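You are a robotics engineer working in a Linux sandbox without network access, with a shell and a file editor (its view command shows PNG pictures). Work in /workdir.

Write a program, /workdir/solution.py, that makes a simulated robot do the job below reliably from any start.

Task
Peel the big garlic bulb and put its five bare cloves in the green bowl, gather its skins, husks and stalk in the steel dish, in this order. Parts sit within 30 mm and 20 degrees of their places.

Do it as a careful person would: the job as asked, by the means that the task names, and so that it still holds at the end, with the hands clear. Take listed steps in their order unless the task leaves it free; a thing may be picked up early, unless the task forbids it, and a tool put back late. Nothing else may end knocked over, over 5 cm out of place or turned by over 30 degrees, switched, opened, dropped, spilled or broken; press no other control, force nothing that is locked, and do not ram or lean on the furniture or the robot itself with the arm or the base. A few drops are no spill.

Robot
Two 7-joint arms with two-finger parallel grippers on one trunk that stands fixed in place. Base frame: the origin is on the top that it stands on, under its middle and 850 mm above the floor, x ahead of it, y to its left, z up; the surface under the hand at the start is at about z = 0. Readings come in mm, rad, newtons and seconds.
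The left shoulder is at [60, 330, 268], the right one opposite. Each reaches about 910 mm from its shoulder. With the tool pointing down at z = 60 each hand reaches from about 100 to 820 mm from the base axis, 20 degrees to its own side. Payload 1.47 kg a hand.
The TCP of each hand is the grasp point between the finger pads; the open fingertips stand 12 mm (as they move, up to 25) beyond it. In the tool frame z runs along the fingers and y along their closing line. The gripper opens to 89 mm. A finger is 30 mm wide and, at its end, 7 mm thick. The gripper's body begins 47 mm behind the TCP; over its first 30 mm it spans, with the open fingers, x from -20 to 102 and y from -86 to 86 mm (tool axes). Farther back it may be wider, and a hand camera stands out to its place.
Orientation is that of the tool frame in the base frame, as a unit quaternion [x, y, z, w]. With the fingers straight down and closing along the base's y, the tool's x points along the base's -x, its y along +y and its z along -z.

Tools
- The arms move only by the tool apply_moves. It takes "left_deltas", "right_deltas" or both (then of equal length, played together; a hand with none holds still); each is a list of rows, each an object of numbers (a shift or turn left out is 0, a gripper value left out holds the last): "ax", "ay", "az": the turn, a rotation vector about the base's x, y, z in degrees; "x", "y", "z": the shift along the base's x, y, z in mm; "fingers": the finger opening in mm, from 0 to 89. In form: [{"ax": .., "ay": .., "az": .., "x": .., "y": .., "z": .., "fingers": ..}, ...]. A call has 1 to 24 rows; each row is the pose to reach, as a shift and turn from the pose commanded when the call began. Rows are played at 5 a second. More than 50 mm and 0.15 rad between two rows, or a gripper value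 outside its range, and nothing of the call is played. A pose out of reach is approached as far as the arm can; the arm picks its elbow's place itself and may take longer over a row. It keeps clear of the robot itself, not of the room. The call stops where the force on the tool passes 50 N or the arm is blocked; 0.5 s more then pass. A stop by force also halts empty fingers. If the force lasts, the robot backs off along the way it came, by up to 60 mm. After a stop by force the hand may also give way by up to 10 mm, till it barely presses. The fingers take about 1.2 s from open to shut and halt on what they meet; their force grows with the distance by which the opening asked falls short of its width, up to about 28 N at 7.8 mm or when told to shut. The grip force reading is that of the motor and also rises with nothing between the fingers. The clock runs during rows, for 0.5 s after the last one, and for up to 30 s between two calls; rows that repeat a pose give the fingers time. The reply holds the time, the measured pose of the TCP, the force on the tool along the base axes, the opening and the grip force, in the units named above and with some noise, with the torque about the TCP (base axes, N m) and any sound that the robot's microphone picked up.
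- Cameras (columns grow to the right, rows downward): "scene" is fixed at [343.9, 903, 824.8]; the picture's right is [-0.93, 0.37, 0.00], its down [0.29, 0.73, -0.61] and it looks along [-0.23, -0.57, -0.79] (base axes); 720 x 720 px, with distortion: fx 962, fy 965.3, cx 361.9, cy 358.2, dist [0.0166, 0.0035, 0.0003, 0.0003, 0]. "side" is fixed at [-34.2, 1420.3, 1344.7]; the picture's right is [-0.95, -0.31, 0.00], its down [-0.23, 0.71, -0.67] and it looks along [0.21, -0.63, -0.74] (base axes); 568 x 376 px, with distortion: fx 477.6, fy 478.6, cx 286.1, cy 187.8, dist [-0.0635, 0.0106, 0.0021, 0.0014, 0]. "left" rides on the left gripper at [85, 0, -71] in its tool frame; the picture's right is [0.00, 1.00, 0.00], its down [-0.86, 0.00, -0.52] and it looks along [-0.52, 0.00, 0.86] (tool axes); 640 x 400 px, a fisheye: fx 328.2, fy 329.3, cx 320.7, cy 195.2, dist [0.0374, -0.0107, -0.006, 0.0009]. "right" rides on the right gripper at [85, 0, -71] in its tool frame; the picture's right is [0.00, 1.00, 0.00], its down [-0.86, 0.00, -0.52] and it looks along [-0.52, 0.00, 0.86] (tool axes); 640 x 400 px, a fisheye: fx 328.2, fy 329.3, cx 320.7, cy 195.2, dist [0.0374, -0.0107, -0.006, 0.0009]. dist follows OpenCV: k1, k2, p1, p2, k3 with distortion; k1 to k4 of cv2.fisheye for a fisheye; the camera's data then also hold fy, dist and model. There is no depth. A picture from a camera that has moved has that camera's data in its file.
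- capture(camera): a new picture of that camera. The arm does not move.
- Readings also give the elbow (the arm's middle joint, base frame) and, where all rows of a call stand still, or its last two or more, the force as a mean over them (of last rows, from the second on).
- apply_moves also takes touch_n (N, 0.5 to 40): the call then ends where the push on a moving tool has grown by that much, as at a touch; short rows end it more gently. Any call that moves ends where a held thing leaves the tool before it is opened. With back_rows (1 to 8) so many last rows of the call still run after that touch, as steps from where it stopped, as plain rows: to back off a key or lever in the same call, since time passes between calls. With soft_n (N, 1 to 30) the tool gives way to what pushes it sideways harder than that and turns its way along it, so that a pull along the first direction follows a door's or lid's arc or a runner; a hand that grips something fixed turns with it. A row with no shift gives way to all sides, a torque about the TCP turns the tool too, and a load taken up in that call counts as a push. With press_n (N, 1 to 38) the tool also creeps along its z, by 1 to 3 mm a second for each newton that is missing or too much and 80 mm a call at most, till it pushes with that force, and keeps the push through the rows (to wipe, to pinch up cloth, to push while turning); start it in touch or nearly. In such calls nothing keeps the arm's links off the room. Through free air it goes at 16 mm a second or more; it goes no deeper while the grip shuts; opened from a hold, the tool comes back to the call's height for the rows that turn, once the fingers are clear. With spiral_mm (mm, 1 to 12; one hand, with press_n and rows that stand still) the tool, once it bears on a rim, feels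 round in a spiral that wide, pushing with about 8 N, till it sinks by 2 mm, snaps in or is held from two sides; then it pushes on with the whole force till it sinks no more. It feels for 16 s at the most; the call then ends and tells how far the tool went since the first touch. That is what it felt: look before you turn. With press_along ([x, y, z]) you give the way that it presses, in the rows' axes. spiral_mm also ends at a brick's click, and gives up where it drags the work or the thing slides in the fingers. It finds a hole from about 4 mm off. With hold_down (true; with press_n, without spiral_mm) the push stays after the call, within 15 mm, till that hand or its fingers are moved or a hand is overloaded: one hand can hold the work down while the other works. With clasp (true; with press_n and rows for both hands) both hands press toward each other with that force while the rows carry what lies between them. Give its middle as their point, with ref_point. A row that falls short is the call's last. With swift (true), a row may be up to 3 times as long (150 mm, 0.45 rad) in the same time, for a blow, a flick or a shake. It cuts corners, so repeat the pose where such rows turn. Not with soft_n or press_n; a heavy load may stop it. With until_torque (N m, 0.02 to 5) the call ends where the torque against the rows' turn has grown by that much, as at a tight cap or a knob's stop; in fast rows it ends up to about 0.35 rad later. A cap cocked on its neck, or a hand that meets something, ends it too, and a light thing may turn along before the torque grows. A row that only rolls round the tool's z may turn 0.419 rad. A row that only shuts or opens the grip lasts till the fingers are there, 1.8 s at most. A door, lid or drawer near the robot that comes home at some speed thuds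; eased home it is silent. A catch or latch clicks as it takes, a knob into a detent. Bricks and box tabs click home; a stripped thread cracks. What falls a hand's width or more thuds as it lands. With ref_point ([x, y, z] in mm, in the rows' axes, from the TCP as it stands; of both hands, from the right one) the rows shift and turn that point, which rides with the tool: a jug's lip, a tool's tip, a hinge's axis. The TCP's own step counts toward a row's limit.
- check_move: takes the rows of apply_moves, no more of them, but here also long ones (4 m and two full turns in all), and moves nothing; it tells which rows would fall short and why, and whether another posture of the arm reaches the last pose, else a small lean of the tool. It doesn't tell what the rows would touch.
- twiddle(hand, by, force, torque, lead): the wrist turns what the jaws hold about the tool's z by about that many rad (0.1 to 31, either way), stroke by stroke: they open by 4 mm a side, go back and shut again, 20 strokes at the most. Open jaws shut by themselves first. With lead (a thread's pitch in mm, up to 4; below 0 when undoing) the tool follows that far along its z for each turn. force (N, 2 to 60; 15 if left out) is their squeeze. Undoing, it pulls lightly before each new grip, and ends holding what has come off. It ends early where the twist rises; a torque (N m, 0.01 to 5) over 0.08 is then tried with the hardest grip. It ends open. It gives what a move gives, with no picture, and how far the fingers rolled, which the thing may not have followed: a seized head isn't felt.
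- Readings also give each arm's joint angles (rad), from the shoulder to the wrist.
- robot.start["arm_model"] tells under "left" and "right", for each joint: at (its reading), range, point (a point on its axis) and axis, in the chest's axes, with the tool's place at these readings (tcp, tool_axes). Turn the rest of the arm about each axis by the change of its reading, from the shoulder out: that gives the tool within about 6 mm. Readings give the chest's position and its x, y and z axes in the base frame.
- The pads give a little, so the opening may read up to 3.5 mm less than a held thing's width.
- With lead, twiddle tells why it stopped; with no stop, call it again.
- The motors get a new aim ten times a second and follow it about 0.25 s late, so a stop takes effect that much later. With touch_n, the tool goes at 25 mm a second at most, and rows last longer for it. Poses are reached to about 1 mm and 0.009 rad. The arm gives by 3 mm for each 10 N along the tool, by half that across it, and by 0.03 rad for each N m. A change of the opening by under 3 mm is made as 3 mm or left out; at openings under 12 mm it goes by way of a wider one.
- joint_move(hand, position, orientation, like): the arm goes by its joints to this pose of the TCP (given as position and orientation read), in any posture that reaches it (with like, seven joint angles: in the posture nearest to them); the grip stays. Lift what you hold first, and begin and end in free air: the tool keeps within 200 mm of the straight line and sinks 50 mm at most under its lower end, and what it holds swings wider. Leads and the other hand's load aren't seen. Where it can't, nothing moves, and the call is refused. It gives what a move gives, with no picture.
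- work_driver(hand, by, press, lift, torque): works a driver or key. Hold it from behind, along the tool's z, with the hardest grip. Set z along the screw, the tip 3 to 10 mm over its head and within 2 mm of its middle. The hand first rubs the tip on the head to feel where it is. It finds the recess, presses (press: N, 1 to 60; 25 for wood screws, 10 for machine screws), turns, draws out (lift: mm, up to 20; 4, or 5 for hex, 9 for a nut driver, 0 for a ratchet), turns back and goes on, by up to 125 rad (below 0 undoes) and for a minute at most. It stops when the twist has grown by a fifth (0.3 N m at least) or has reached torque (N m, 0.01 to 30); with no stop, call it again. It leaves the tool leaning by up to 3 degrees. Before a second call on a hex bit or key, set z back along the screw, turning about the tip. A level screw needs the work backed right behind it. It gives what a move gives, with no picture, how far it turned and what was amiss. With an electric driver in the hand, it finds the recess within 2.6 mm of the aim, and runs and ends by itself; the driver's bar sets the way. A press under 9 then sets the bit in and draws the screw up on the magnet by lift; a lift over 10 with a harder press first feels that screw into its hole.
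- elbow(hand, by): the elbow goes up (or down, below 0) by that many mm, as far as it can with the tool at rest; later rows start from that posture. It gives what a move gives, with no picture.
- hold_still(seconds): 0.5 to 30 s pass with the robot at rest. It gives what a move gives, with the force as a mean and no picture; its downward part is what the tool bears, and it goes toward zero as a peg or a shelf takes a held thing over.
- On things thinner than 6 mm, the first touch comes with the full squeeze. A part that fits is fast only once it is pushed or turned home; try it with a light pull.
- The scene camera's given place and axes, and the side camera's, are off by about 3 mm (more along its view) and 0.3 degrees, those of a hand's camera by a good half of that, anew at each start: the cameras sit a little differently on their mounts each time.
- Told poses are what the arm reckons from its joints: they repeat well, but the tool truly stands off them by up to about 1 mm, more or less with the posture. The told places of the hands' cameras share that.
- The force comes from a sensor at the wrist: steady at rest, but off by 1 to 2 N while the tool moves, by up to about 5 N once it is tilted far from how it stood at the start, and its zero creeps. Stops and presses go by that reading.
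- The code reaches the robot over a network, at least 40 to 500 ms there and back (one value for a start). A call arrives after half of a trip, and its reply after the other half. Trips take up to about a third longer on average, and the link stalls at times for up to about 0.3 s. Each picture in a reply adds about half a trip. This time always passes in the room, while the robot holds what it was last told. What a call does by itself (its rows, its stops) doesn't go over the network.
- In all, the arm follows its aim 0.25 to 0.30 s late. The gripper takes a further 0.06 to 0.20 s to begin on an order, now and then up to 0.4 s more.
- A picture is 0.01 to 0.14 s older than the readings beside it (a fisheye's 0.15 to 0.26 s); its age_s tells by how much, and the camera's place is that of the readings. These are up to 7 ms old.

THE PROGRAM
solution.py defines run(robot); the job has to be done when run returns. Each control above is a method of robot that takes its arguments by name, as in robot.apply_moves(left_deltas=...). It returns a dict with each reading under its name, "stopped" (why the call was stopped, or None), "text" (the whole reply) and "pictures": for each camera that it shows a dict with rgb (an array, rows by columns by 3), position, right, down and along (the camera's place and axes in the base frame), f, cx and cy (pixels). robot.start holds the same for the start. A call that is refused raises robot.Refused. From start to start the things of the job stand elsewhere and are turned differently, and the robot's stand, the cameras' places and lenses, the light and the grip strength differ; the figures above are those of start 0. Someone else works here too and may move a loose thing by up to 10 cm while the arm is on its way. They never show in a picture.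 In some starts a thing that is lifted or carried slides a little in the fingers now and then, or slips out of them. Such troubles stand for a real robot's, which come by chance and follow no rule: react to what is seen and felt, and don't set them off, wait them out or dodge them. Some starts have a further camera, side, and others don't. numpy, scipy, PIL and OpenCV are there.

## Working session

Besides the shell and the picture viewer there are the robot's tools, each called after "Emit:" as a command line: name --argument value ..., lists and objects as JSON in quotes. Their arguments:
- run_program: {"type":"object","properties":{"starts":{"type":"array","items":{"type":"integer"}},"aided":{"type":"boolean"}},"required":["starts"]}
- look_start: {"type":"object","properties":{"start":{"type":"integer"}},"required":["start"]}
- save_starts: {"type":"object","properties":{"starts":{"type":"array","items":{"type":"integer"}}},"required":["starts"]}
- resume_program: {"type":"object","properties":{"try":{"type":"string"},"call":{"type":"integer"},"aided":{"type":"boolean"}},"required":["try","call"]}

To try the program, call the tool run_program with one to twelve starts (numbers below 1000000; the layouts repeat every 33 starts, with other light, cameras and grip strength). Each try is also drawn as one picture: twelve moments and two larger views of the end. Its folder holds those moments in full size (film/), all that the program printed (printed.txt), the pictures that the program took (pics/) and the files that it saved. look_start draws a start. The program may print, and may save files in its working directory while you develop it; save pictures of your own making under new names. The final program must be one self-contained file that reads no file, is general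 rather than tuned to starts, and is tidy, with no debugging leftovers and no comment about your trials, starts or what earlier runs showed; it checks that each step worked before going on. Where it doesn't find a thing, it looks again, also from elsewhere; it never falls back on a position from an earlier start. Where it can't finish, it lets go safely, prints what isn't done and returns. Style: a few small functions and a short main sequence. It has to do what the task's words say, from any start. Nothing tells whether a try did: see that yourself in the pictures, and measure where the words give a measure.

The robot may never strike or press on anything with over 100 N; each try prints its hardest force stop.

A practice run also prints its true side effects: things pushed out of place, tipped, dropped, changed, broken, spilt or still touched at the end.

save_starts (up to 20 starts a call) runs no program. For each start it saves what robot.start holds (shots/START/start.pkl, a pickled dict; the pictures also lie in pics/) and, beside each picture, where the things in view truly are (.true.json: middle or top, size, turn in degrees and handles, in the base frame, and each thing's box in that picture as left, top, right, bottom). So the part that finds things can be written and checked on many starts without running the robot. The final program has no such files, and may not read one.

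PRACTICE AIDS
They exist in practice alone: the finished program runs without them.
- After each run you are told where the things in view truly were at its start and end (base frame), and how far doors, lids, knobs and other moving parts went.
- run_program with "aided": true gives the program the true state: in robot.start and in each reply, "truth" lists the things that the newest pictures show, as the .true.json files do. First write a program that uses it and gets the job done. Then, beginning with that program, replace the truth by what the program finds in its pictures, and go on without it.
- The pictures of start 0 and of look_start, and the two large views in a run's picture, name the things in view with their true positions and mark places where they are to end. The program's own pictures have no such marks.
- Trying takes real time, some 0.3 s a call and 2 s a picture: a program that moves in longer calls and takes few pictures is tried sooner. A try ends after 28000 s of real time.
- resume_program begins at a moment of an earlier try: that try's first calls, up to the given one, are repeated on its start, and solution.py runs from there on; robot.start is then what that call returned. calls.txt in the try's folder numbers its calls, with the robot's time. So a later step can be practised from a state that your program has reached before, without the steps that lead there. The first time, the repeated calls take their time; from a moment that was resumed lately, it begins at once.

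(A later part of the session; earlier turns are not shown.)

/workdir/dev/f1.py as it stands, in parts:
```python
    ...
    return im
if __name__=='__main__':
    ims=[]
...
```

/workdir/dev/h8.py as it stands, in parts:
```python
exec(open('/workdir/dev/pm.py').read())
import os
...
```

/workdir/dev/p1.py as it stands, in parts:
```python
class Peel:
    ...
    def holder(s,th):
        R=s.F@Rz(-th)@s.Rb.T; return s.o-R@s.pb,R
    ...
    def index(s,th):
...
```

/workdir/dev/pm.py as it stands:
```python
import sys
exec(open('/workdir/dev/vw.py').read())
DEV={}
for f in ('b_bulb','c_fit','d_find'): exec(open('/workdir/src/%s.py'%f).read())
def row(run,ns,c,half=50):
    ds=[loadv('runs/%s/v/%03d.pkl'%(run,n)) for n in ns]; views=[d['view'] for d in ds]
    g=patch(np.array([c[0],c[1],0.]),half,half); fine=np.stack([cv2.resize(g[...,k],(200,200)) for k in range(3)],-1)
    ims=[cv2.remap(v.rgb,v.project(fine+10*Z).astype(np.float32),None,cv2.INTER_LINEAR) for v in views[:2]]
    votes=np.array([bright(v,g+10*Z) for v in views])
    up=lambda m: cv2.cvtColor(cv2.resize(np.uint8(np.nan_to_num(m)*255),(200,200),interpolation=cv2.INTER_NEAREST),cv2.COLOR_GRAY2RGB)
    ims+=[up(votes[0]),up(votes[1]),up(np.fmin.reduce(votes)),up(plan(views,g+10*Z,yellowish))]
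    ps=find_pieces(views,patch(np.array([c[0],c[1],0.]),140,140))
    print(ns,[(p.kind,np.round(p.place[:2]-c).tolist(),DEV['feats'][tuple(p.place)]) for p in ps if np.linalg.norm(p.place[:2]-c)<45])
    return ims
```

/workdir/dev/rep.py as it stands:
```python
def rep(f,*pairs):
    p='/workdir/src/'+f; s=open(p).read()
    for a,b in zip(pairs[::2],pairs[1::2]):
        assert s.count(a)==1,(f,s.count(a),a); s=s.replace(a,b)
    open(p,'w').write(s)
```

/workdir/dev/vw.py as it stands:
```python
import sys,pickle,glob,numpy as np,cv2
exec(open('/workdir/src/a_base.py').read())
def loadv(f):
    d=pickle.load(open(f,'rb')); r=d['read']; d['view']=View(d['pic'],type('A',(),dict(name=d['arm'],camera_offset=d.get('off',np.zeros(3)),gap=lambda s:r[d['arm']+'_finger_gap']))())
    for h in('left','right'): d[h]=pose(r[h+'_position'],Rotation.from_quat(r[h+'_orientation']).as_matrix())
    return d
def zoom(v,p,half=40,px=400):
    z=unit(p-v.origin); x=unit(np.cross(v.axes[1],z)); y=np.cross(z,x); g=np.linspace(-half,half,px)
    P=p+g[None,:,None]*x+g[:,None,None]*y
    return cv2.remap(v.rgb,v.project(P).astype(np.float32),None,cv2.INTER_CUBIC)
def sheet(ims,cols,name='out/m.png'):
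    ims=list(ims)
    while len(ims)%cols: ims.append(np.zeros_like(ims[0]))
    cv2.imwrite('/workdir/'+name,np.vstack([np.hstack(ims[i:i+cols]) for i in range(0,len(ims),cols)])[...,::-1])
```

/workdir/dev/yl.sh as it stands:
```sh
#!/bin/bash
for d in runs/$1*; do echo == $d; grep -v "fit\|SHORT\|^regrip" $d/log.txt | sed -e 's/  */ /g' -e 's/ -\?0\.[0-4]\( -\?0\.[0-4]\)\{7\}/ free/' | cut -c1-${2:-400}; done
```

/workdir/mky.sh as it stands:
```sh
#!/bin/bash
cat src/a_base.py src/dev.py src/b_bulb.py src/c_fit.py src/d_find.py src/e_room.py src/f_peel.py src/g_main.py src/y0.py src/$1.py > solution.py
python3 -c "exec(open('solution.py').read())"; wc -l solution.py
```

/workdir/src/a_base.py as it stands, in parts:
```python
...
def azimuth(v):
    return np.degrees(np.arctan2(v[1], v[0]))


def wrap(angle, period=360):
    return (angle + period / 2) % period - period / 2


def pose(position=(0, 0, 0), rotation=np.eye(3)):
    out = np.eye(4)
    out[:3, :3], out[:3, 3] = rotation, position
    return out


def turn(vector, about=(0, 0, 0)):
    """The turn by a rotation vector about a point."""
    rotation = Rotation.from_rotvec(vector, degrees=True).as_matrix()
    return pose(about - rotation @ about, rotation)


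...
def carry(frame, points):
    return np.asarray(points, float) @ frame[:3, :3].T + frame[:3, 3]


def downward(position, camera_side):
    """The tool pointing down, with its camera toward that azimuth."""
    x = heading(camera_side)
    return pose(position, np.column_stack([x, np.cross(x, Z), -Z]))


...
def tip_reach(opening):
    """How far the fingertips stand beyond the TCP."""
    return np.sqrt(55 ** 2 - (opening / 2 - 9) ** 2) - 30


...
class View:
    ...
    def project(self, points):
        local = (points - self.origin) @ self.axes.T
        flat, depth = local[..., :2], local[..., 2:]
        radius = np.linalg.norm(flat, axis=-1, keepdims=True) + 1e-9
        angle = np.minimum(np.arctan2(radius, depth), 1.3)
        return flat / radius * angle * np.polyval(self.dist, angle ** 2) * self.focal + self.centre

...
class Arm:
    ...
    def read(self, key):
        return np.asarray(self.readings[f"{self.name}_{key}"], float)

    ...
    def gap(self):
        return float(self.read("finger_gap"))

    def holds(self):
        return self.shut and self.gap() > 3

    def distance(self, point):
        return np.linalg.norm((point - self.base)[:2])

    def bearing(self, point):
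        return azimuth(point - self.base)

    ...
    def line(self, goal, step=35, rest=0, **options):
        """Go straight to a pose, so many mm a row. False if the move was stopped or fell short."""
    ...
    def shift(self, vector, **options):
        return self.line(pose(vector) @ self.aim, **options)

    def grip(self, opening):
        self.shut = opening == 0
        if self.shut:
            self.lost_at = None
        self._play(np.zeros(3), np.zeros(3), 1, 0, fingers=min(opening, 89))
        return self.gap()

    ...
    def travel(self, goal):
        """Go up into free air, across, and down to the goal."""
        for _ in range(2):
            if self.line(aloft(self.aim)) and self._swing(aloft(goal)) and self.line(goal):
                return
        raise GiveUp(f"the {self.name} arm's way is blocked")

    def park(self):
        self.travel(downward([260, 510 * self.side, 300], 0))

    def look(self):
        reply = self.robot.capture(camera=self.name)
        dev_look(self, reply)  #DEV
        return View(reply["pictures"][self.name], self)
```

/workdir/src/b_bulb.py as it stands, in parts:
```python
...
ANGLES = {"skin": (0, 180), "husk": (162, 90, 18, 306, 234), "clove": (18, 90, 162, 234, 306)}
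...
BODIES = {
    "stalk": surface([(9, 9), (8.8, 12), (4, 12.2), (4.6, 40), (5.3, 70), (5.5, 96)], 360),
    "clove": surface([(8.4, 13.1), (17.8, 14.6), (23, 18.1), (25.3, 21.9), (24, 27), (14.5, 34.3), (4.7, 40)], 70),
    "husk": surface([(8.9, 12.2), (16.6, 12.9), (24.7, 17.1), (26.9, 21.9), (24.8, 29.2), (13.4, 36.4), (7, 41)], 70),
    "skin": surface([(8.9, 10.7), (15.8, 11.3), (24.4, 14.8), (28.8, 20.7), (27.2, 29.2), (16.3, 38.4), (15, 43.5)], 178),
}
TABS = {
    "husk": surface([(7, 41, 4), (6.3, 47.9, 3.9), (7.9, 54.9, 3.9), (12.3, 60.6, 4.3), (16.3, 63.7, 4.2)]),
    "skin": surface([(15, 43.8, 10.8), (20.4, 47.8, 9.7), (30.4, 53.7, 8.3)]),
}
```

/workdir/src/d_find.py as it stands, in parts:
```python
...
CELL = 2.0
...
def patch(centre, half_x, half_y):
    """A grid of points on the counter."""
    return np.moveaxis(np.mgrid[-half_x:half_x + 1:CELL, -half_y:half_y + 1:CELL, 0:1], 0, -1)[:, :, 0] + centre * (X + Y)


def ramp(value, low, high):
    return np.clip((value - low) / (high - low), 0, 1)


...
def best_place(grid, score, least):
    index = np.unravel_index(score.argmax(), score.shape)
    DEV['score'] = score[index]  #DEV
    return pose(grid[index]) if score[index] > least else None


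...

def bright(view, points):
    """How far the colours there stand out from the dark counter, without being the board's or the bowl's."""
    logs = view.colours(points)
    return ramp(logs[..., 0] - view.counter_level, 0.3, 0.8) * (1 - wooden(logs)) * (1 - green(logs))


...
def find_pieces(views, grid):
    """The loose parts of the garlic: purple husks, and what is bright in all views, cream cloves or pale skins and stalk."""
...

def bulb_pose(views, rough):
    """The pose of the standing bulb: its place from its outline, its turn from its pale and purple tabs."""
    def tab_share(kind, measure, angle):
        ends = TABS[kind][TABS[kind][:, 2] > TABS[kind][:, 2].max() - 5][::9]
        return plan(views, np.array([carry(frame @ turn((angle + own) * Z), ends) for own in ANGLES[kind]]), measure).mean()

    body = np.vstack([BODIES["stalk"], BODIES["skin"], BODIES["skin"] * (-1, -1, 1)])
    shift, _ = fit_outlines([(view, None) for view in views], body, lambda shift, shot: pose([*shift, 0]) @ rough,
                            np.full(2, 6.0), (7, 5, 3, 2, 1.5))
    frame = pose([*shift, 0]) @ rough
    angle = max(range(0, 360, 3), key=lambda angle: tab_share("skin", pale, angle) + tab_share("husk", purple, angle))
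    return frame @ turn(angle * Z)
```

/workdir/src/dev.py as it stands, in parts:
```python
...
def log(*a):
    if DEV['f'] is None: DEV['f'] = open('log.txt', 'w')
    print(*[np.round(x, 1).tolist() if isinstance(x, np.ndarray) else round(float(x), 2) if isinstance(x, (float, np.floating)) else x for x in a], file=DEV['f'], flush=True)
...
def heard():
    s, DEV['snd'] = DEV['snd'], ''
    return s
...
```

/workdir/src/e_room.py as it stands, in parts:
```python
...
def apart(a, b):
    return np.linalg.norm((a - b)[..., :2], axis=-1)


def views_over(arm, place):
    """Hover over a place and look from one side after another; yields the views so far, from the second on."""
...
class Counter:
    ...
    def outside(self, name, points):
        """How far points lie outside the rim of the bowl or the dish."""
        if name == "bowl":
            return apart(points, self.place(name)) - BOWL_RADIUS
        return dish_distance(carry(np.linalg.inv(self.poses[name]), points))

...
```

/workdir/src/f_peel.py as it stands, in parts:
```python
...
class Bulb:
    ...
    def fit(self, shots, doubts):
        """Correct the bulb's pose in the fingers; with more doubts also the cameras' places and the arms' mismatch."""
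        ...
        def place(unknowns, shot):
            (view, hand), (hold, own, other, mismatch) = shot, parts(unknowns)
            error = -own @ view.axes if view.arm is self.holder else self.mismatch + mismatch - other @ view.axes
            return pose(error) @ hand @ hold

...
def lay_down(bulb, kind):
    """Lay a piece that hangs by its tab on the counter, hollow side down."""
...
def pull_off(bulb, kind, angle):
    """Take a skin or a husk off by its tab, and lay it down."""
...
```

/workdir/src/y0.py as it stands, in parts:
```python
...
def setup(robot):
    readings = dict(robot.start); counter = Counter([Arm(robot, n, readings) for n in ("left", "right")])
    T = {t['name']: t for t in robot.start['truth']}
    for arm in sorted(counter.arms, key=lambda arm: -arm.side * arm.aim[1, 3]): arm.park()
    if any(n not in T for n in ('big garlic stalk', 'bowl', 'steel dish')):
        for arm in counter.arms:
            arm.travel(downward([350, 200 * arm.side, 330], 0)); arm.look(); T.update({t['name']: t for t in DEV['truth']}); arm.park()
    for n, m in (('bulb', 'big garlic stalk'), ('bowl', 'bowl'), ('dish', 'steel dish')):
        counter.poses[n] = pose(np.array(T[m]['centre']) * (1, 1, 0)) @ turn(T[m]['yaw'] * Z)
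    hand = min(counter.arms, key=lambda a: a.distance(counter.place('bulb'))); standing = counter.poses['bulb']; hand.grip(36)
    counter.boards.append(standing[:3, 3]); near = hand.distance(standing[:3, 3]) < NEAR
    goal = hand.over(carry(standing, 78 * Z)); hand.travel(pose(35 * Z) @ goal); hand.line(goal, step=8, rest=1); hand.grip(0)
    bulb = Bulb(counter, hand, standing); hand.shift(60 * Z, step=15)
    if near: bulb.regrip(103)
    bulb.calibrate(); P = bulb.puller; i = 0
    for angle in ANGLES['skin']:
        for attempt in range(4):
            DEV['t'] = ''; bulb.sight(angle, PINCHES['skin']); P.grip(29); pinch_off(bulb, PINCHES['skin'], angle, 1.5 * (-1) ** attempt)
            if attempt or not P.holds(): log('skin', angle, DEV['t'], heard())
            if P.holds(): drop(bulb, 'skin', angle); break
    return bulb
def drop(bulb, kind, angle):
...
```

```bash
cd /workdir && python3 - <<'EOF'
exec(open('/workdir/dev/rep.py').read())
rep('d_find.py','''def bulb_pose(views, rough):''','''def skin_pose(views, place):
    """The pose of a skin that lies near a place: of its ways to rest, the one that is brightest in all views."""
    shell = np.vstack([BODIES["skin"], TABS["skin"]])[::71]
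    grid, shifts = patch(place, 70, 70), patch(0, 26, 26).reshape(-1, 3)
    hull = np.array([np.fmin.reduce([bright(view, grid + z * Z, 0.15) for view in views]) for z in np.arange(0, 50, CELL)])
    fits = []
    for pitch in (88, 27, -90, -160):
        tilted = carry(turn(pitch * Y), shell)
        for angle in range(0, 360, 10):
            frame = turn(angle * Z) @ pose(-np.r_[tilted.mean(0)[:2], tilted[:, 2].min()]) @ turn(pitch * Y)
            cells = np.round((carry(frame, shell) + shifts[:, None] + (70, 70, 0)) / CELL).astype(int)
            scores = np.nan_to_num(hull[cells[..., 2], cells[..., 0], cells[..., 1]]).mean(1)
            fits.append((scores.max(), pose(place + shifts[scores.argmax()]) @ frame))
    DEV['fits'] = [round(float(max(f[0] for f in fits[36 * k:36 * k + 36])), 2) for k in range(4)]  #DEV
    return max(fits, key=lambda fit: fit[0])[1]


def bulb_pose(views, rough):''',
'''def bright(view, points):''','''def bright(view, points, least=0.3):''',
'''ramp(logs[..., 0] - view.counter_level, 0.3, 0.8)''','''ramp(logs[..., 0] - view.counter_level, least, least + 0.5)''')
EOF
cat > dev/h10.py <<'EOF'
exec(open('/workdir/dev/pm.py').read())
import time
def show(run,ns,c):
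    views=[loadv('runs/%s/v/%03d.pkl'%(run,n))['view'] for n in ns]
    ps=[p for p in find_pieces(views,patch(np.array([c[0],c[1],0.]),140,140)) if p.kind=='skin']
    p=min(ps,key=lambda p:np.linalg.norm(p.place[:2]-c)); t=time.time(); F=skin_pose(views,p.place); shell=np.vstack([BODIES['skin'],TABS['skin']])[::71]
    print(ns,DEV['fits'],np.round(carry(F,[15,0,32])[:2]-c),round(time.time()-t,2),len(shell)); ims=[]
    for v in views[:2]:
        px=v.project(carry(F,shell)); m=px.mean(0).astype(int); im=cv2.resize(cv2.getRectSubPix(v.rgb,(100,100),tuple(map(float,m))),(200,200))
        for q in px: cv2.circle(im,tuple(((q-m+50)*2).astype(int)),0,(255,0,0),-1)
        ims.append(im)
    return ims
R='089_start51'
if __name__=='__main__':
  ims=show(R,(113,114),(269,402))+show(R,(123,124),(269,402))+show(R,(125,126),(325,478))+show(R,(179,180),(214,461))+show(R,(205,206),(185,477))+show(R,(107,108),(402,487))+show(R,(107,108),(360,446))+show(R,(121,122),(395,431))+show(R,(137,138),(325,478))
  ims+=show('089_start38',(119,120),(401,487))+show('089_start38',(123,124),(366,408))+show(R,(175,176),(214,461))
  sheet(ims,6)
EOF
python3 dev/h10.py
```

```text
(113, 114) [0.89, 0.91, 0.82, 0.9] [-7. -4.] 1.19 267
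(123, 124) [0.86, 0.89, 0.82, 0.89] [-7. -5.] 0.95 267
(125, 126) [0.88, 0.82, 0.8, 0.91] [-0. -6.] 0.99 267
(179, 180) [0.83, 0.83, 0.78, 0.85] [-1. -6.] 0.9 267
(205, 206) [0.59, 0.63, 0.64, 0.64] [ 3. -7.] 0.93 267
(107, 108) [0.72, 0.87, 0.85, 0.76] [0. 1.] 0.91 267
(107, 108) [0.76, 0.85, 0.88, 0.8] [ 2. -1.] 0.9 267
(121, 122) [0.71, 0.88, 0.86, 0.75] [-0.  0.] 0.92 267
(137, 138) [0.86, 0.82, 0.75, 0.93] [-1. -4.] 0.89 267
(119, 120) [0.69, 0.81, 0.84, 0.71] [-2. -6.] 0.89 267
(123, 124) [0.7, 0.84, 0.87, 0.7] [ 2. -5.] 0.86 267Traceback (most recent call last):
  File "/workdir/dev/h10.py", line 16, in <module>
    ims+=show('089_start38',(119,120),(401,487))+show('089_start38',(123,124),(366,408))+show(R,(175,176),(214,461))
                                                                                         ~~~~^^^^^^^^^^^^^^^^^^^^^^^
  File "/workdir/dev/h10.py", line 6, in show
    p=min(ps,key=lambda p:np.linalg.norm(p.place[:2]-c)); t=time.time(); F=skin_pose(views,p.place); shell=np.vstack([BODIES['skin'],TABS['skin']])[::71]
ValueError: min() iterable argument is empty
```

View /workdir/out/m.png

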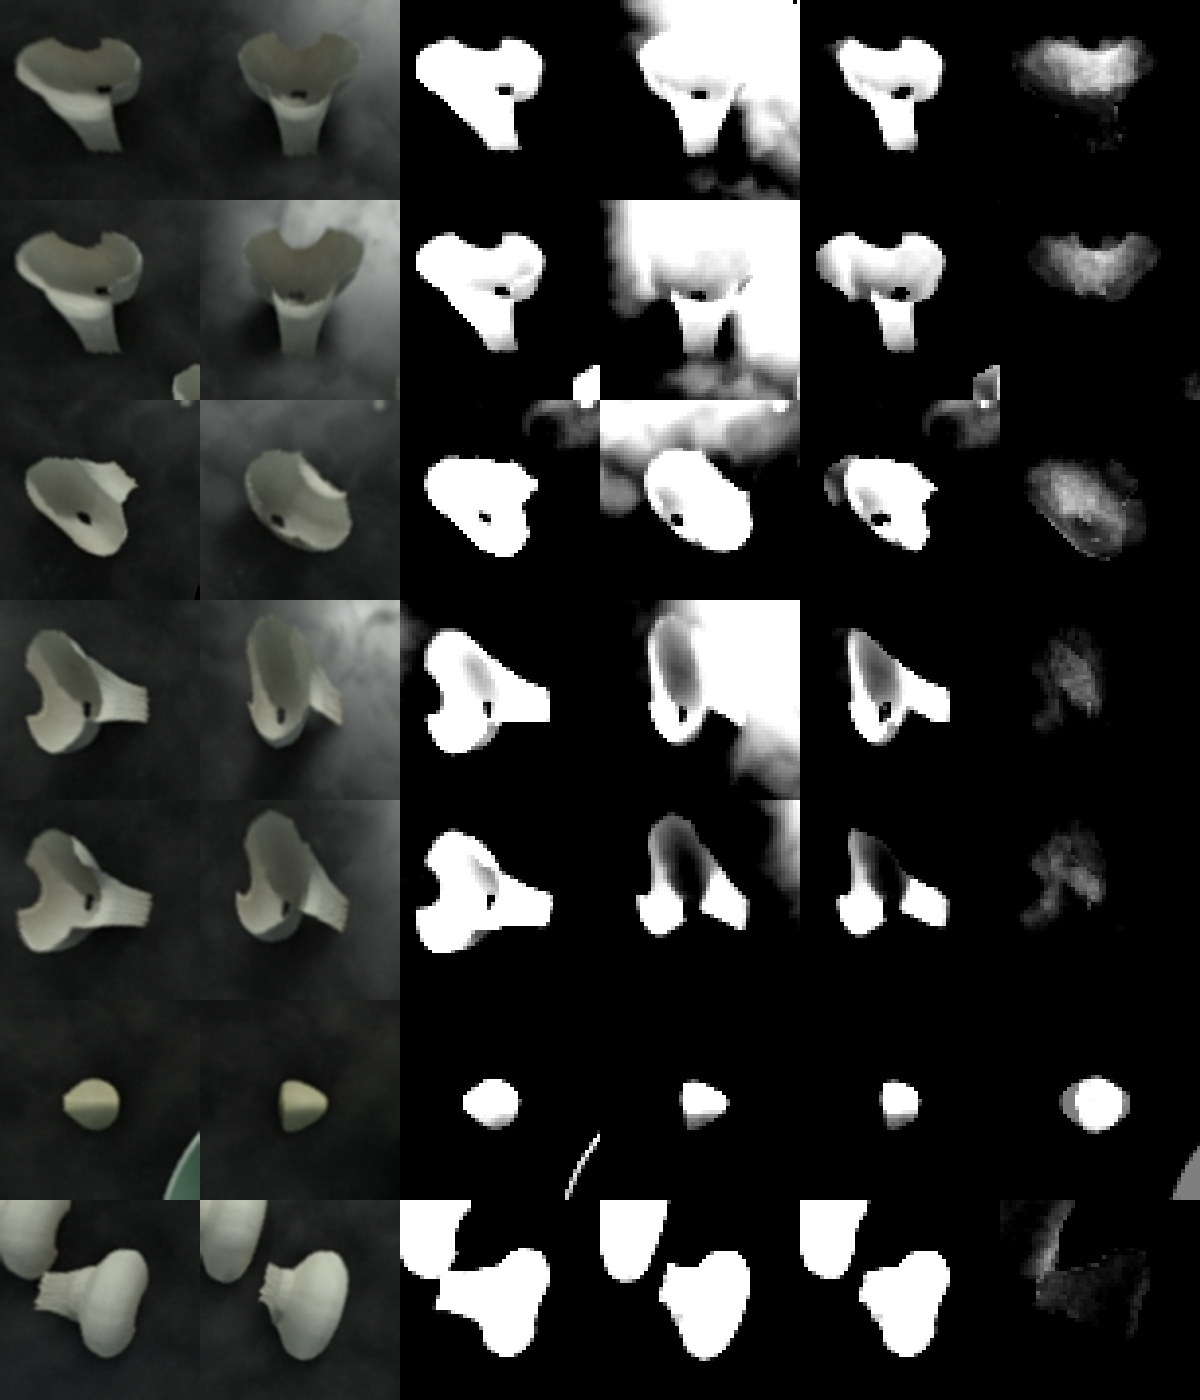

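```bash
cd /workdir && sed -i 's/+show(R,(175,176),(214,461))//' dev/h10.py && python3 dev/h10.py >/dev/null
```

```text
(no output)
```

View /workdir/out/m.png

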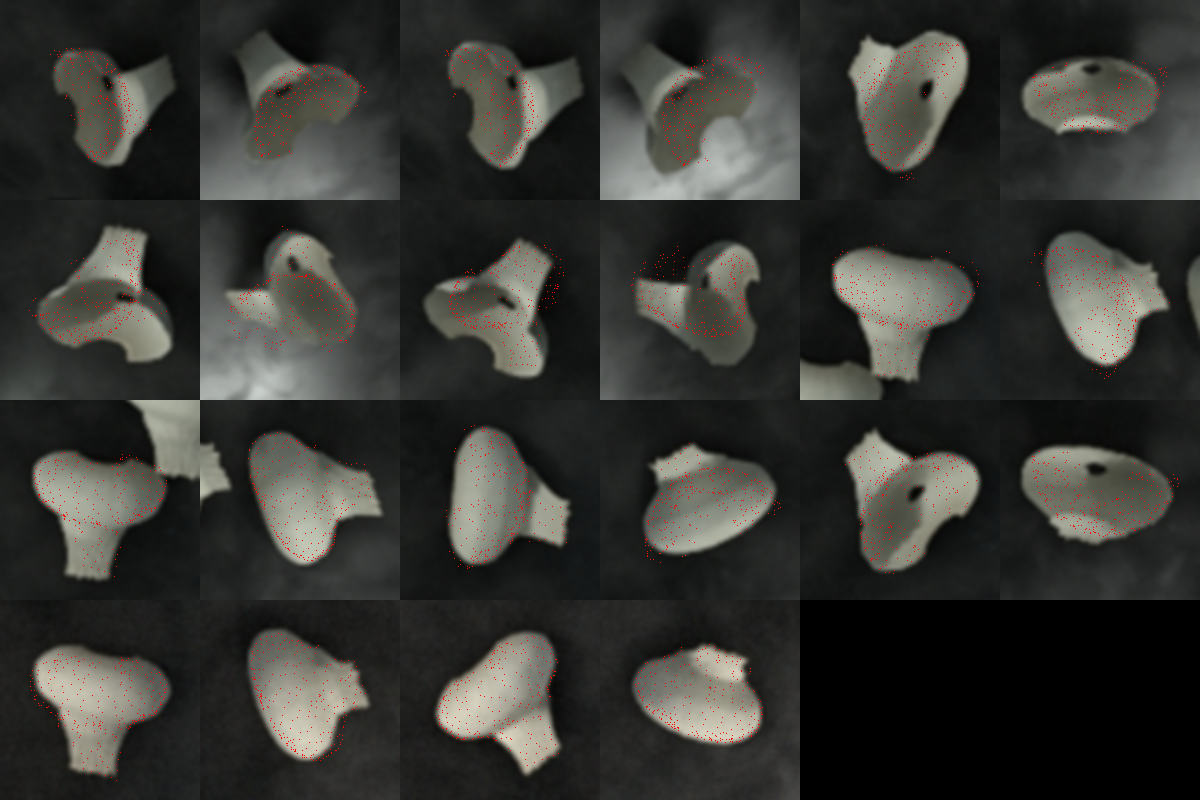

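```bash
cd /workdir && python3 - <<'EOF'
s=open('src/d_find.py').read()
a=s.index('def skin_pose('); b=s.index('def bulb_pose(')
s=s[:a]+'''def skin_pose(views, place):
    """The pose of a skin that lies near a place: of its ways to rest, the one whose silhouettes fit best."""
    def cover(view, brightness, points):
        shadow = view.origin + (points - view.origin) * view.origin[2] / (view.origin[2] - points[:, 2:])
        silhouette = np.histogram2d(*(shadow - place)[:, :2].T, bins=np.arange(-71, 72, CELL))[0] > 0
        return cv2.filter2D(brightness, -1, np.float32(silhouette), borderType=cv2.BORDER_CONSTANT)

    grid, shell = patch(place, 70, 70), np.vstack([BODIES["skin"], TABS["skin"]])[::3]
    maps = [np.float32(np.nan_to_num(bright(view, grid, 0.1) - 0.6)) for view in views]
    fits = []
    for pitch in (88, 27, -90, -160):
        tilted = carry(turn(pitch * Y), shell)
        for angle in range(0, 360, 10):
            frame = turn(angle * Z) @ pose(-np.r_[tilted.mean(0)[:2], tilted[:, 2].min()]) @ turn(pitch * Y)
            score = sum(cover(*pair, carry(frame, shell) + place) for pair in zip(views, maps))
            score[np.linalg.norm(grid - place, axis=-1) > 28] = -np.inf
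            fits.append((score.max(), best_place(grid, score, -np.inf) @ frame))
    DEV['fits'] = [round(float(max(f[0] for f in fits[36 * k:36 * k + 36]))) for k in range(4)]  #DEV
    return max(fits, key=lambda fit: fit[0])[1]


'''+s[b:]
open('src/d_find.py','w').write(s)
EOF
sed -i 's/cv2.circle(im,tuple(((q-m+50)\*2).astype(int)),0,/cv2.circle(im,tuple(((q-m+50)*2).astype(int)),1,/' dev/h10.py; python3 dev/h10.py
```

```text
(113, 114) [479, 395, 366, 448] [-2. -0.] 1.99 267
(123, 124) [485, 396, 358, 450] [-0. -1.] 1.87 267
(125, 126) [385, 312, 303, 334] [ 0. -2.] 1.93 267
(179, 180) [431, 407, 326, 399] [-0. -3.] 1.97 267
(205, 206) [289, 247, 215, 267] [ 0. -1.] 1.99 267
(107, 108) [250, 304, 355, 254] [-1. -0.] 2.39 267
(107, 108) [307, 344, 382, 325] [-1. -1.] 1.88 267
(121, 122) [232, 296, 358, 235] [-1. -1.] 1.96 267
(137, 138) [396, 291, 285, 365] [-1. -2.] 2.04 267
(119, 120) [230, 276, 357, 240] [-2. -4.] 1.88 267
(123, 124) [247, 300, 364, 250] [ 2. -3.] 2.03 267
```

View /workdir/out/m.png

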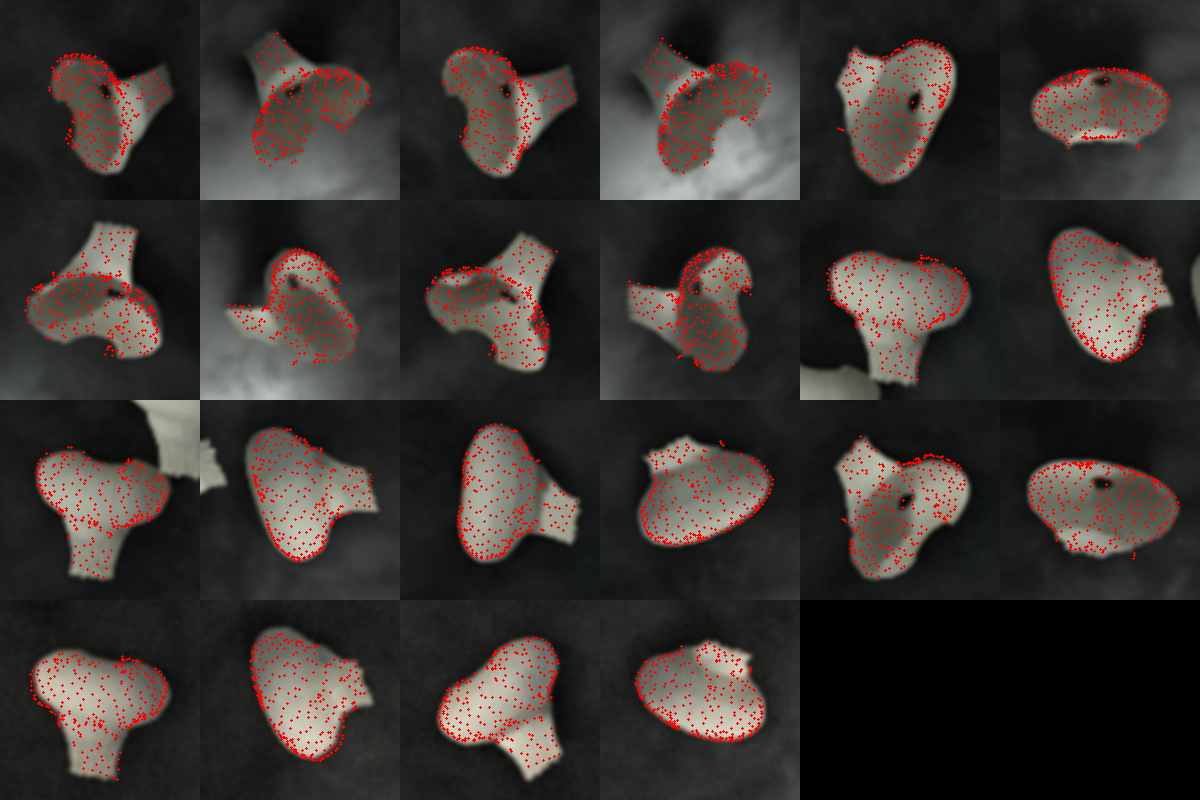

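```bash
cd /workdir && cat > src/y4.py <<'EOF'
def drop(bulb, kind, angle):
    bulb.left[kind].remove(angle); lay_down(bulb, kind)
def run(robot):
    bulb = setup(robot); P = bulb.puller; C = bulb.counter; bulb.holder.park(); rng = np.random.default_rng(1)
    home = np.array([360, 130 * P.side, 0.]) if C.outside('dish', np.array([360, 130 * P.side, 0.])) > 150 and C.outside('bowl', np.array([360, 130 * P.side, 0.])) > 150 else np.array([380, 400 * P.side, 0.])
    C.loose = []; P.grip(40); P.travel(downward([350, 400 * P.side, 300], 0)); P.look()
    sk = lambda: [t for t in DEV['truth'] if t['name'] == 'big garlic skin' and t['centre'][2] < 25]
    first = True; where = sk()[0]['centre'] * (X + Y)
    for i in range(N):
        how = HOW[i % len(HOW)] if not first else 'B'
        for views in views_over(P, where): break
        t = min(sk(), key=lambda t: apart(t['centre'], where))
        if apart(t['centre'], where) > 40:
            where = t['centre'] * (X + Y)
            if not 250 < P.distance(where) < 720 or where[0] > 450: log('lost', where); break
            for views in views_over(P, where): break
        F = skin_pose(views, t['centre'] * (X + Y)); cls = 'UkDt'[int(np.argmax(DEV['fits']))]
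        ax = azimuth(F[:3, 1]); point = carry(F, [0, 0, 20.7]) * (X + Y); opening, width = 78, 52
        if how == 'L': ax += 90; point = carry(F, [15, 0, 32]) * (X + Y); opening, width = 64, 35
        if how == 'T': point = carry(F, [25, 0, 60]) * (X + Y); opening, width = 40, 18
        side = wrap(ax - 90 - P.bearing(point), 180)
        z = 27 if how == 'A' else 1 + tip_reach(width)
        goal = downward(point + z * Z, P.bearing(point) + side)
        P.grip(opening); P.travel(pose(35 * Z) @ goal); ok = P.line(goal, step=5, touch_n=3); g0 = P.grip(0); f = P.read('contact_force')[2]
        P.shift(20 * Z, step=8, rest=1); g1 = P.gap(); P.shift(40 * Z); P.shift(0 * Z, rest=3); g2 = P.gap()
        if P.holds():
            spot = home + rng.uniform(-10, 10, 3) * (X + Y) if not first else np.array([330, 250 * P.side, 0.])
            P.travel(downward(spot + (z + 20) * Z, P.bearing(spot) + rng.uniform(-60, 60))); g3 = P.gap()
            P.shift(-15 * Z, step=4, touch_n=1.5); P.grip(P.gap() + 14); P.shift(60 * Z); where = spot
            if first:
                first = False; P.travel(downward([350, 400 * P.side, 300], 0)); P.look(); where = max(sk(), key=lambda t: apart(t['centre'], spot))['centre'] * (X + Y)
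        else: g3 = 0
        log('TRY', how, cls, ok, 'f %.1f g %.1f %.1f %.1f %.1f' % (f, g0, g1, g2, g3), heard())
N = 25; HOW = 'BATL'
EOF
./mky.sh y4
```

```text
1281 solution.py
```

Emit:
run_program --starts '[51]' --aided true

```text
start 51: the program crashed; ended at 57 s after 36 calls; force stops 0; side effects: big garlic is still touched; picture: runs/090_start51/film.png
truly, at the start (base frame, mm): bowl middle [431.0, -194.0, 34.0], turned -60.0 degrees; steel dish middle [262.0, 194.0, 30.0], turned -30.0 degrees; purple garlic husk middle [181.0, -47.0, 38.0], turned -79.0 degrees; purple garlic husk middle [187.0, -30.0, 38.0], turned -79.0 degrees; purple garlic husk middle [175.0, -16.0, 38.0], turned -79.0 degrees; purple garlic husk middle [154.0, -23.0, 38.0], turned -79.0 degrees; purple garlic husk middle [159.0, -48.0, 38.0], turned -79.0 degrees; big garlic skin middle [174.0, -48.0, 32.0], turned -79.0 degrees; big garlic skin middle [168.0, -17.0, 32.0], turned -79.0 degrees; big garlic stalk middle [171.0, -33.0, 52.0], turned -79.0 degrees; little garlic board middle [171.0, -33.0, 4.0], turned -79.0 degrees
truly, at the end (base frame, mm): bowl middle [431.0, -194.0, 34.0], turned -60.0 degrees; steel dish middle [262.0, 194.0, 30.0], turned -30.0 degrees; purple garlic husk middle [342.0, 8.0, 130.0], turned 91.0 degrees; purple garlic husk middle [333.0, -6.0, 122.0], turned 91.0 degrees; purple garlic husk middle [343.0, -19.0, 114.0], turned 91.0 degrees; purple garlic husk middle [364.0, -17.0, 116.0], turned 91.0 degrees; purple garlic husk middle [364.0, 6.0, 129.0], turned 91.0 degrees; big garlic skin middle [349.0, 11.0, 125.0], turned 91.0 degrees; big garlic skin middle [349.0, -16.0, 109.0], turned 91.0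 degrees; big garlic stalk middle [349.0, -13.0, 134.0], turned 91.0 degrees; little garlic board middle [171.0, -33.0, 4.0], turned -79.0 degrees
Traceback (most recent call last):
  File "solution.py", line 1251, in run
    bulb = setup(robot); P = bulb.puller; C = bulb.counter; bulb.holder.park(); rng = np.random.default_rng(1)
  File "solution.py", line 1241, in setup
    DEV['t'] = ''; bulb.sight(angle, PINCHES['skin']); P.grip(29); pinch_off(bulb, PINCHES['skin'], angle, 1.5 * (-1) ** attempt)
                                                                   ~~~~~~~~~^^^^^^^^^^^^^^^^^^^^^^^^^^^^^^^^^^^^^^^^^^^^^^^^^^^^^
  File "solution.py", line 963, in pinch_off
    hand, here = bulb.puller, frame @ pose(aside * Y) @ tab_pose(tab)
                              ~~~~~~^~~~~~~~~~~~~~~~~
ValueError: matmul: Input operand 0 does not have enough dimensions (has 0, gufunc core with signature (n?,k),(k,m?)->(n?,m?) requires 1)
```

```bash
cd /workdir && dev/yl.sh 090 120 | grep -v STOP
```

```text
== runs/090_start51
```

```bash
cd /workdir && python3 - <<'EOF'
s=open('src/y0.py').read()
a=s.index("    for angle in ANGLES['skin']:"); b=s.index("    return bulb")
s=s[:a]+"    for angle in ANGLES['skin']: pull_off(bulb, 'skin', angle)\n"+s[b:]
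open('src/y0.py','w').write(s)
EOF
./mky.sh y4
```

```text
1277 solution.py
```

Emit:
run_program --starts '[51]' --aided true

```text
start 51: the program crashed; ended at 253 s after 175 calls; force stops 2, the hardest at 50 N; side effects: big garlic is still touched; peel dish is still touched; picture: runs/091_start51/film.png
truly, at the start (base frame, mm): bowl middle [431.0, -194.0, 34.0], turned -60.0 degrees; steel dish middle [262.0, 194.0, 30.0], turned -30.0 degrees; purple garlic husk middle [181.0, -47.0, 38.0], turned -79.0 degrees; purple garlic husk middle [187.0, -30.0, 38.0], turned -79.0 degrees; purple garlic husk middle [175.0, -16.0, 38.0], turned -79.0 degrees; purple garlic husk middle [154.0, -23.0, 38.0], turned -79.0 degrees; purple garlic husk middle [159.0, -48.0, 38.0], turned -79.0 degrees; big garlic skin middle [174.0, -48.0, 32.0], turned -79.0 degrees; big garlic skin middle [168.0, -17.0, 32.0], turned -79.0 degrees; big garlic stalk middle [171.0, -33.0, 52.0], turned -79.0 degrees; little garlic board middle [171.0, -33.0, 4.0], turned -79.0 degrees
truly, at the end (base frame, mm): bowl middle [431.0, -194.0, 34.0], turned -60.0 degrees; big garlic clove middle [252.0, -524.0, 223.0], turned -144.0 degrees; big garlic clove middle [262.0, -492.0, 223.0], turned -144.0 degrees; steel dish middle [281.0, 180.0, 30.0], turned -15.0 degrees; purple garlic husk middle [252.0, -525.0, 235.0], turned -144.0 degrees; purple garlic husk middle [270.0, -524.0, 235.0], turned -144.0 degrees; purple garlic husk middle [277.0, -507.0, 235.0], turned -144.0 degrees; purple garlic husk middle [262.0, -491.0, 235.0], turned -144.0 degrees; purple garlic husk middle [241.0, -506.0, 235.0], turned -144.0 degrees; big garlic skin middle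 [376.0, 262.0, 13.0], turned -132.0 degrees; big garlic skin middle [273.0, -501.0, 229.0], turned -146.0 degrees; big garlic stalk middle [261.0, -510.0, 249.0], turned -144.0 degrees; little garlic board middle [171.0, -33.0, 4.0], turned -79.0 degrees
Traceback (most recent call last):
  File "solution.py", line 1267, in run
    P.grip(opening); P.travel(pose(35 * Z) @ goal); ok = P.line(goal, step=5, touch_n=3); g0 = P.grip(0); f = P.read('contact_force')[2]
                     ~~~~~~~~^^^^^^^^^^^^^^^^^^^^^
  File "solution.py", line 229, in travel
    raise GiveUp(f"the {self.name} arm's way is blocked")
<run_path>.GiveUp: the left arm's way is blocked
```

```bash
cd /workdir && dev/yl.sh 091 120 | grep -v STOP
```

```text
== runs/091_start51
skin 0 | g18.4<pop> v-0.3 free True up s2 h5 c0
 lay skin [400.0, 480.0] 20.0 True 48.1 80.7
skin 180 | g18.9<pop> v-0.0 0.0 0.1 0.7<snap> B o AGAIN up s1 h5 c1
skin 180 | g18.9<pop> v0.2 -0.1 0.2 2.1<snap> B o AGAIN up s1 h5 c1
skin 180 | g18.9 v-0.4 0.2 0.2 0.3 1.4 B o AGAIN up s1 h5 c1
skin 180 | g18.9<pop> v0.6 0.0 -0.0 0.5 0.6 1.8<snap> B o AGAIN up s1 h5 c1
TRY B D True f -0.2 g 0.0 0.0 0.0 0.0 
TRY B U True f 0.3 g 57.3 57.3 57.3 3.9 
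```

```bash
cd /workdir && python3 - <<'EOF'
s=open('src/y0.py').read()
s=s.replace("for angle in ANGLES['skin']: pull_off","for angle in SKINS: pull_off")
open('src/y0.py','w').write(s+"SKINS = (0, 180)\n")
open('src/y4.py','w').write('''SKINS = (0,)
def run(robot):
    bulb = setup(robot); P = bulb.puller; C = bulb.counter; bulb.holder.park(); rng = np.random.default_rng(1)
    home = np.array([385, 480 * P.side, 0.]); where = C.loose[0].place; P.grip(40)
    sk = lambda: [t for t in DEV['truth'] if t['name'] == 'big garlic skin' and t['centre'][2] < 25]
    for i in range(N):
        how = HOW[i % len(HOW)]
        for views in views_over(P, where): break
        if not sk(): P.travel(downward([350, 400 * P.side, 400], 0)); P.look()
        t = sk()[0]
        if apart(t['centre'], where) > 40:
            where = t['centre'] * (X + Y)
            if not 200 < P.distance(where) < 720 or where[0] > 470 or C.outside('dish', where) < 50: log('lost', where); break
            for views in views_over(P, where): break
        F = skin_pose(views, t['centre'] * (X + Y)); cls = 'UkDt'[int(np.argmax(DEV['fits']))]
        ax = azimuth(F[:3, 1]); point = carry(F, [0, 0, 20.7]) * (X + Y); opening, width = 78, 52
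        if how == 'L': ax += 90; point = carry(F, [15, 0, 32]) * (X + Y); opening, width = 64, 35
        if how == 'T': point = carry(F, [25, 0, 60]) * (X + Y); opening, width = 40, 18
        side = wrap(ax - 90 - P.bearing(point), 180)
        z = 27 if how == 'A' else 1 + tip_reach(width)
        goal = downward(point + z * Z, P.bearing(point) + side)
        P.grip(opening); P.travel(pose(35 * Z) @ goal); ok = P.line(goal, step=5, touch_n=3); g0 = P.grip(0); f = P.read('contact_force')[2]
        P.shift(20 * Z, step=8, rest=1); g1 = P.gap(); P.shift(40 * Z); P.shift(0 * Z, rest=3); g2 = P.gap()
        if P.holds():
            spot = home + rng.uniform(-10, 10, 3) * (X + Y)
            P.travel(downward(spot + (z + 20) * Z, P.bearing(spot) + rng.uniform(-60, 60))); g3 = P.gap()
            P.shift(-15 * Z, step=4, touch_n=1.5); P.grip(P.gap() + 14); P.shift(60 * Z); where = spot
        else: g3 = 0
        log('TRY', how, cls, ok, 'f %.1f g %.1f %.1f %.1f %.1f' % (f, g0, g1, g2, g3), heard())
N = 20; HOW = 'TLTLB'
''')
EOF
./mky.sh y4
```

```text
1274 solution.py
```

Emit:
run_program --starts '[51]' --aided true

```text
start 51: the program ran to its end; ended at 272 s after 169 calls; force stops 0; side effects: big garlic is still touched; picture: runs/092_start51/film.png
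truly, at the start (base frame, mm): bowl middle [431.0, -194.0, 34.0], turned -60.0 degrees; steel dish middle [262.0, 194.0, 30.0], turned -30.0 degrees; purple garlic husk middle [181.0, -47.0, 38.0], turned -79.0 degrees; purple garlic husk middle [187.0, -30.0, 38.0], turned -79.0 degrees; purple garlic husk middle [175.0, -16.0, 38.0], turned -79.0 degrees; purple garlic husk middle [154.0, -23.0, 38.0], turned -79.0 degrees; purple garlic husk middle [159.0, -48.0, 38.0], turned -79.0 degrees; big garlic skin middle [174.0, -48.0, 32.0], turned -79.0 degrees; big garlic skin middle [168.0, -17.0, 32.0], turned -79.0 degrees; big garlic stalk middle [171.0, -33.0, 52.0], turned -79.0 degrees; little garlic board middle [171.0, -33.0, 4.0], turned -79.0 degrees
truly, at the end (base frame, mm): bowl middle [431.0, -194.0, 34.0], turned -60.0 degrees; big garlic clove middle [255.0, -524.0, 223.0], turned -145.0 degrees; big garlic clove middle [265.0, -492.0, 224.0], turned -145.0 degrees; steel dish middle [262.0, 194.0, 30.0], turned -30.0 degrees; purple garlic husk middle [254.0, -525.0, 235.0], turned -145.0 degrees; purple garlic husk middle [273.0, -523.0, 236.0], turned -145.0 degrees; purple garlic husk middle [280.0, -506.0, 236.0], turned -145.0 degrees; purple garlic husk middle [265.0, -490.0, 235.0], turned -145.0 degrees; purple garlic husk middle [244.0, -505.0, 234.0], turned -145.0 degrees; big garlic skin middle [378.0, 276.0, 14.0], turned 70.0 degrees; big garlic skin middle [276.0, -501.0, 230.0], turned -145.0 degrees; big garlic stalk middle [262.0, -510.0, 249.0], turned -145.0 degrees; garlic skin middle [286.0, 751.0, 16.0], turned -92.0 degrees; garlic skin middle [270.0, 751.0, 16.0], turned -92.0 degrees; garlic bulb middle [276.0, 764.0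, 27.0], turned -92.0 degrees
```

```bash
cd /workdir && dev/yl.sh 092 120 | grep -v STOP
```

```text
== runs/092_start51
skin 0 | g18.9<pop> v0.0 free True up s2 h5 c0
 lay skin [400.0, 480.0] 20.0 True 47.5 80.3
TRY T D True f -0.1 g 18.9 18.9 18.9 18.9 
TRY L D True f -0.4 g 32.4 32.4 32.4 32.4 
TRY T D True f -0.1 g 19.1 19.1 19.1 19.1 
TRY L D True f 0.1 g 32.9 32.9 32.9 32.9 
TRY B D True f -0.3 g 0.0 0.0 0.0 0.0 
TRY T D True f 0.0 g 0.0 0.0 0.0 0.0 
lost [378.0, 276.0, 0.0]
```

```bash
cd /workdir && python3 - <<'EOF'
exec(open('/workdir/dev/rep.py').read())
rep('y4.py',"N = 20; HOW = 'TLTLB'","N = 22; HOW = 'L'",
"P.shift(-15 * Z, step=4, touch_n=1.5); P.grip","P.line(pose(25 * Z) @ P.aim @ turn(rng.choice([-50, 50]) * Y, 20 * Z)) if i % 3 == 2 else P.shift(-15 * Z, step=4, touch_n=1.5); P.grip",
"home = np.array([385, 480 * P.side, 0.])","home = np.array([370, 490 * P.side, 0.])")
EOF
./mky.sh y4
```

```text
1274 solution.py
```

Emit:
run_program --starts '[51]' --aided true

```text
start 51: the program ran to its end; ended at 781 s after 478 calls; force stops 0; side effects: big garlic is still touched; picture: runs/093_start51/film.png
truly, at the start (base frame, mm): bowl middle [431.0, -194.0, 34.0], turned -60.0 degrees; steel dish middle [262.0, 194.0, 30.0], turned -30.0 degrees; purple garlic husk middle [181.0, -47.0, 38.0], turned -79.0 degrees; purple garlic husk middle [187.0, -30.0, 38.0], turned -79.0 degrees; purple garlic husk middle [175.0, -16.0, 38.0], turned -79.0 degrees; purple garlic husk middle [154.0, -23.0, 38.0], turned -79.0 degrees; purple garlic husk middle [159.0, -48.0, 38.0], turned -79.0 degrees; big garlic skin middle [174.0, -48.0, 32.0], turned -79.0 degrees; big garlic skin middle [168.0, -17.0, 32.0], turned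 -79.0 degrees; big garlic stalk middle [171.0, -33.0, 52.0], turned -79.0 degrees; little garlic board middle [171.0, -33.0, 4.0], turned -79.0 degrees
truly, at the end (base frame, mm): bowl middle [431.0, -194.0, 34.0], turned -60.0 degrees; big garlic clove middle [252.0, -524.0, 223.0], turned -144.0 degrees; big garlic clove middle [262.0, -492.0, 223.0], turned -144.0 degrees; steel dish middle [262.0, 194.0, 30.0], turned -30.0 degrees; purple garlic husk middle [252.0, -525.0, 235.0], turned -144.0 degrees; purple garlic husk middle [270.0, -523.0, 235.0], turned -144.0 degrees; purple garlic husk middle [277.0, -506.0, 235.0], turned -144.0 degrees; purple garlic husk middle [262.0, -490.0, 235.0], turned -144.0 degrees; purple garlic husk middle [241.0, -506.0, 235.0], turned -144.0 degrees; big garlic skin middle [378.0, 480.0, 14.0], turned -105.0 degrees; big garlic skin middle [273.0, -501.0, 229.0], turned -144.0 degrees; big garlic stalk middle [260.0, -510.0, 249.0], turned -144.0 degrees; garlic skin middle [286.0, 751.0, 16.0], turned -92.0 degrees; garlic skin middle [270.0, 751.0, 16.0], turned -92.0 degrees; garlic bulb middle [276.0, 764.0, 27.0], turned -92.0 degrees; garlic skin middle [287.0, 768.0, 16.0], turned -92.0 degrees
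```

```bash
cd /workdir && dev/yl.sh 093 120 | grep -v STOP
```

```text
== runs/093_start51
skin 0 | g18.9<pop> v0.3 -0.5 -0.4 -0.5 -0.0 -0.0 -0.0 0.0 0.0 True up s2 h5 c0
 lay skin [400.0, 480.0] 20.0 True 47.6 80.4
TRY L D True f 0.5 g 32.9 32.9 32.9 32.9 
TRY L D True f 2.5 g 33.1 33.1 32.9 32.9 
TRY L D True f 1.6 g 32.4 32.4 32.4 32.4 
TRY L D True f -0.1 g 32.4 32.4 32.4 32.4 
TRY L U True f 1.6 g 32.4 32.4 32.4 32.4 
TRY L U True f -0.3 g 32.4 32.4 32.4 32.4 
TRY L U True f -0.2 g 32.4 32.4 32.4 32.4 
TRY L U True f 0.1 g 32.4 32.4 32.4 32.4 
TRY L U True f 2.9 g 32.4 32.4 32.4 32.4 
TRY L U True f 3.1 g 32.4 32.4 32.4 32.4 
TRY L U True f 2.6 g 32.4 32.4 32.4 31.3 
TRY L U True f -0.3 g 32.4 32.4 32.4 32.4 
TRY L U True f -0.1 g 32.4 32.4 32.4 32.4 
TRY L U True f 2.3 g 32.4 32.4 32.4 32.4 
TRY L U True f -0.1 g 32.4 32.4 32.4 32.4 
TRY L U True f -0.2 g 32.4 32.4 32.4 32.4 
TRY L U True f 0.1 g 32.4 32.4 32.4 32.4 
TRY L U True f 2.9 g 32.4 32.4 32.4 32.4 
TRY L U True f 0.1 g 32.4 32.4 32.4 32.4 
TRY L U True f -0.2 g 0.0 0.0 0.0 0.0 
TRY L U True f 2.5 g 32.4 32.4 32.4 32.4 
TRY L U True f -0.4 g 32.4 32.4 32.4 32.4 
```

```bash
cd /workdir && ls runs/093_start51/v | wc -l && python3 - <<'EOF'
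__name__='x'
exec(open('/workdir/dev/h10.py').read())
ims=[]
for n in range(43,53,2):
    d=loadv('runs/093_start51/v/%03d.pkl'%n); t=[t for t in d['truth'] if t['name']=='big garlic skin' and t['centre'][2]<25][0]; print(t['centre'],t['yaw'],end=' ')
    ims+=show('093_start51',(n,n+1),t['centre'][:2])
sheet(ims,6)
EOF
```

```text
56
[374.0, 497.0, 14.0] 84.0 (43, 44) [398, 317, 307, 390] [ 1. -1.] 1.92 267
[371.0, 497.0, 14.0] 76.0 (45, 46) [397, 310, 317, 377] [ 0. -1.] 1.86 267
[374.0, 490.0, 14.0] 106.0 (47, 48) [397, 309, 303, 376] [ 1. -1.] 1.88 267
[360.0, 495.0, 14.0] 158.0 (49, 50) [394, 283, 291, 361] [ 2. -2.] 2.05 267
[379.0, 536.0, 14.0] -66.0 (51, 52) [392, 298, 295, 376] [-1. -1.] 2.41 267
```

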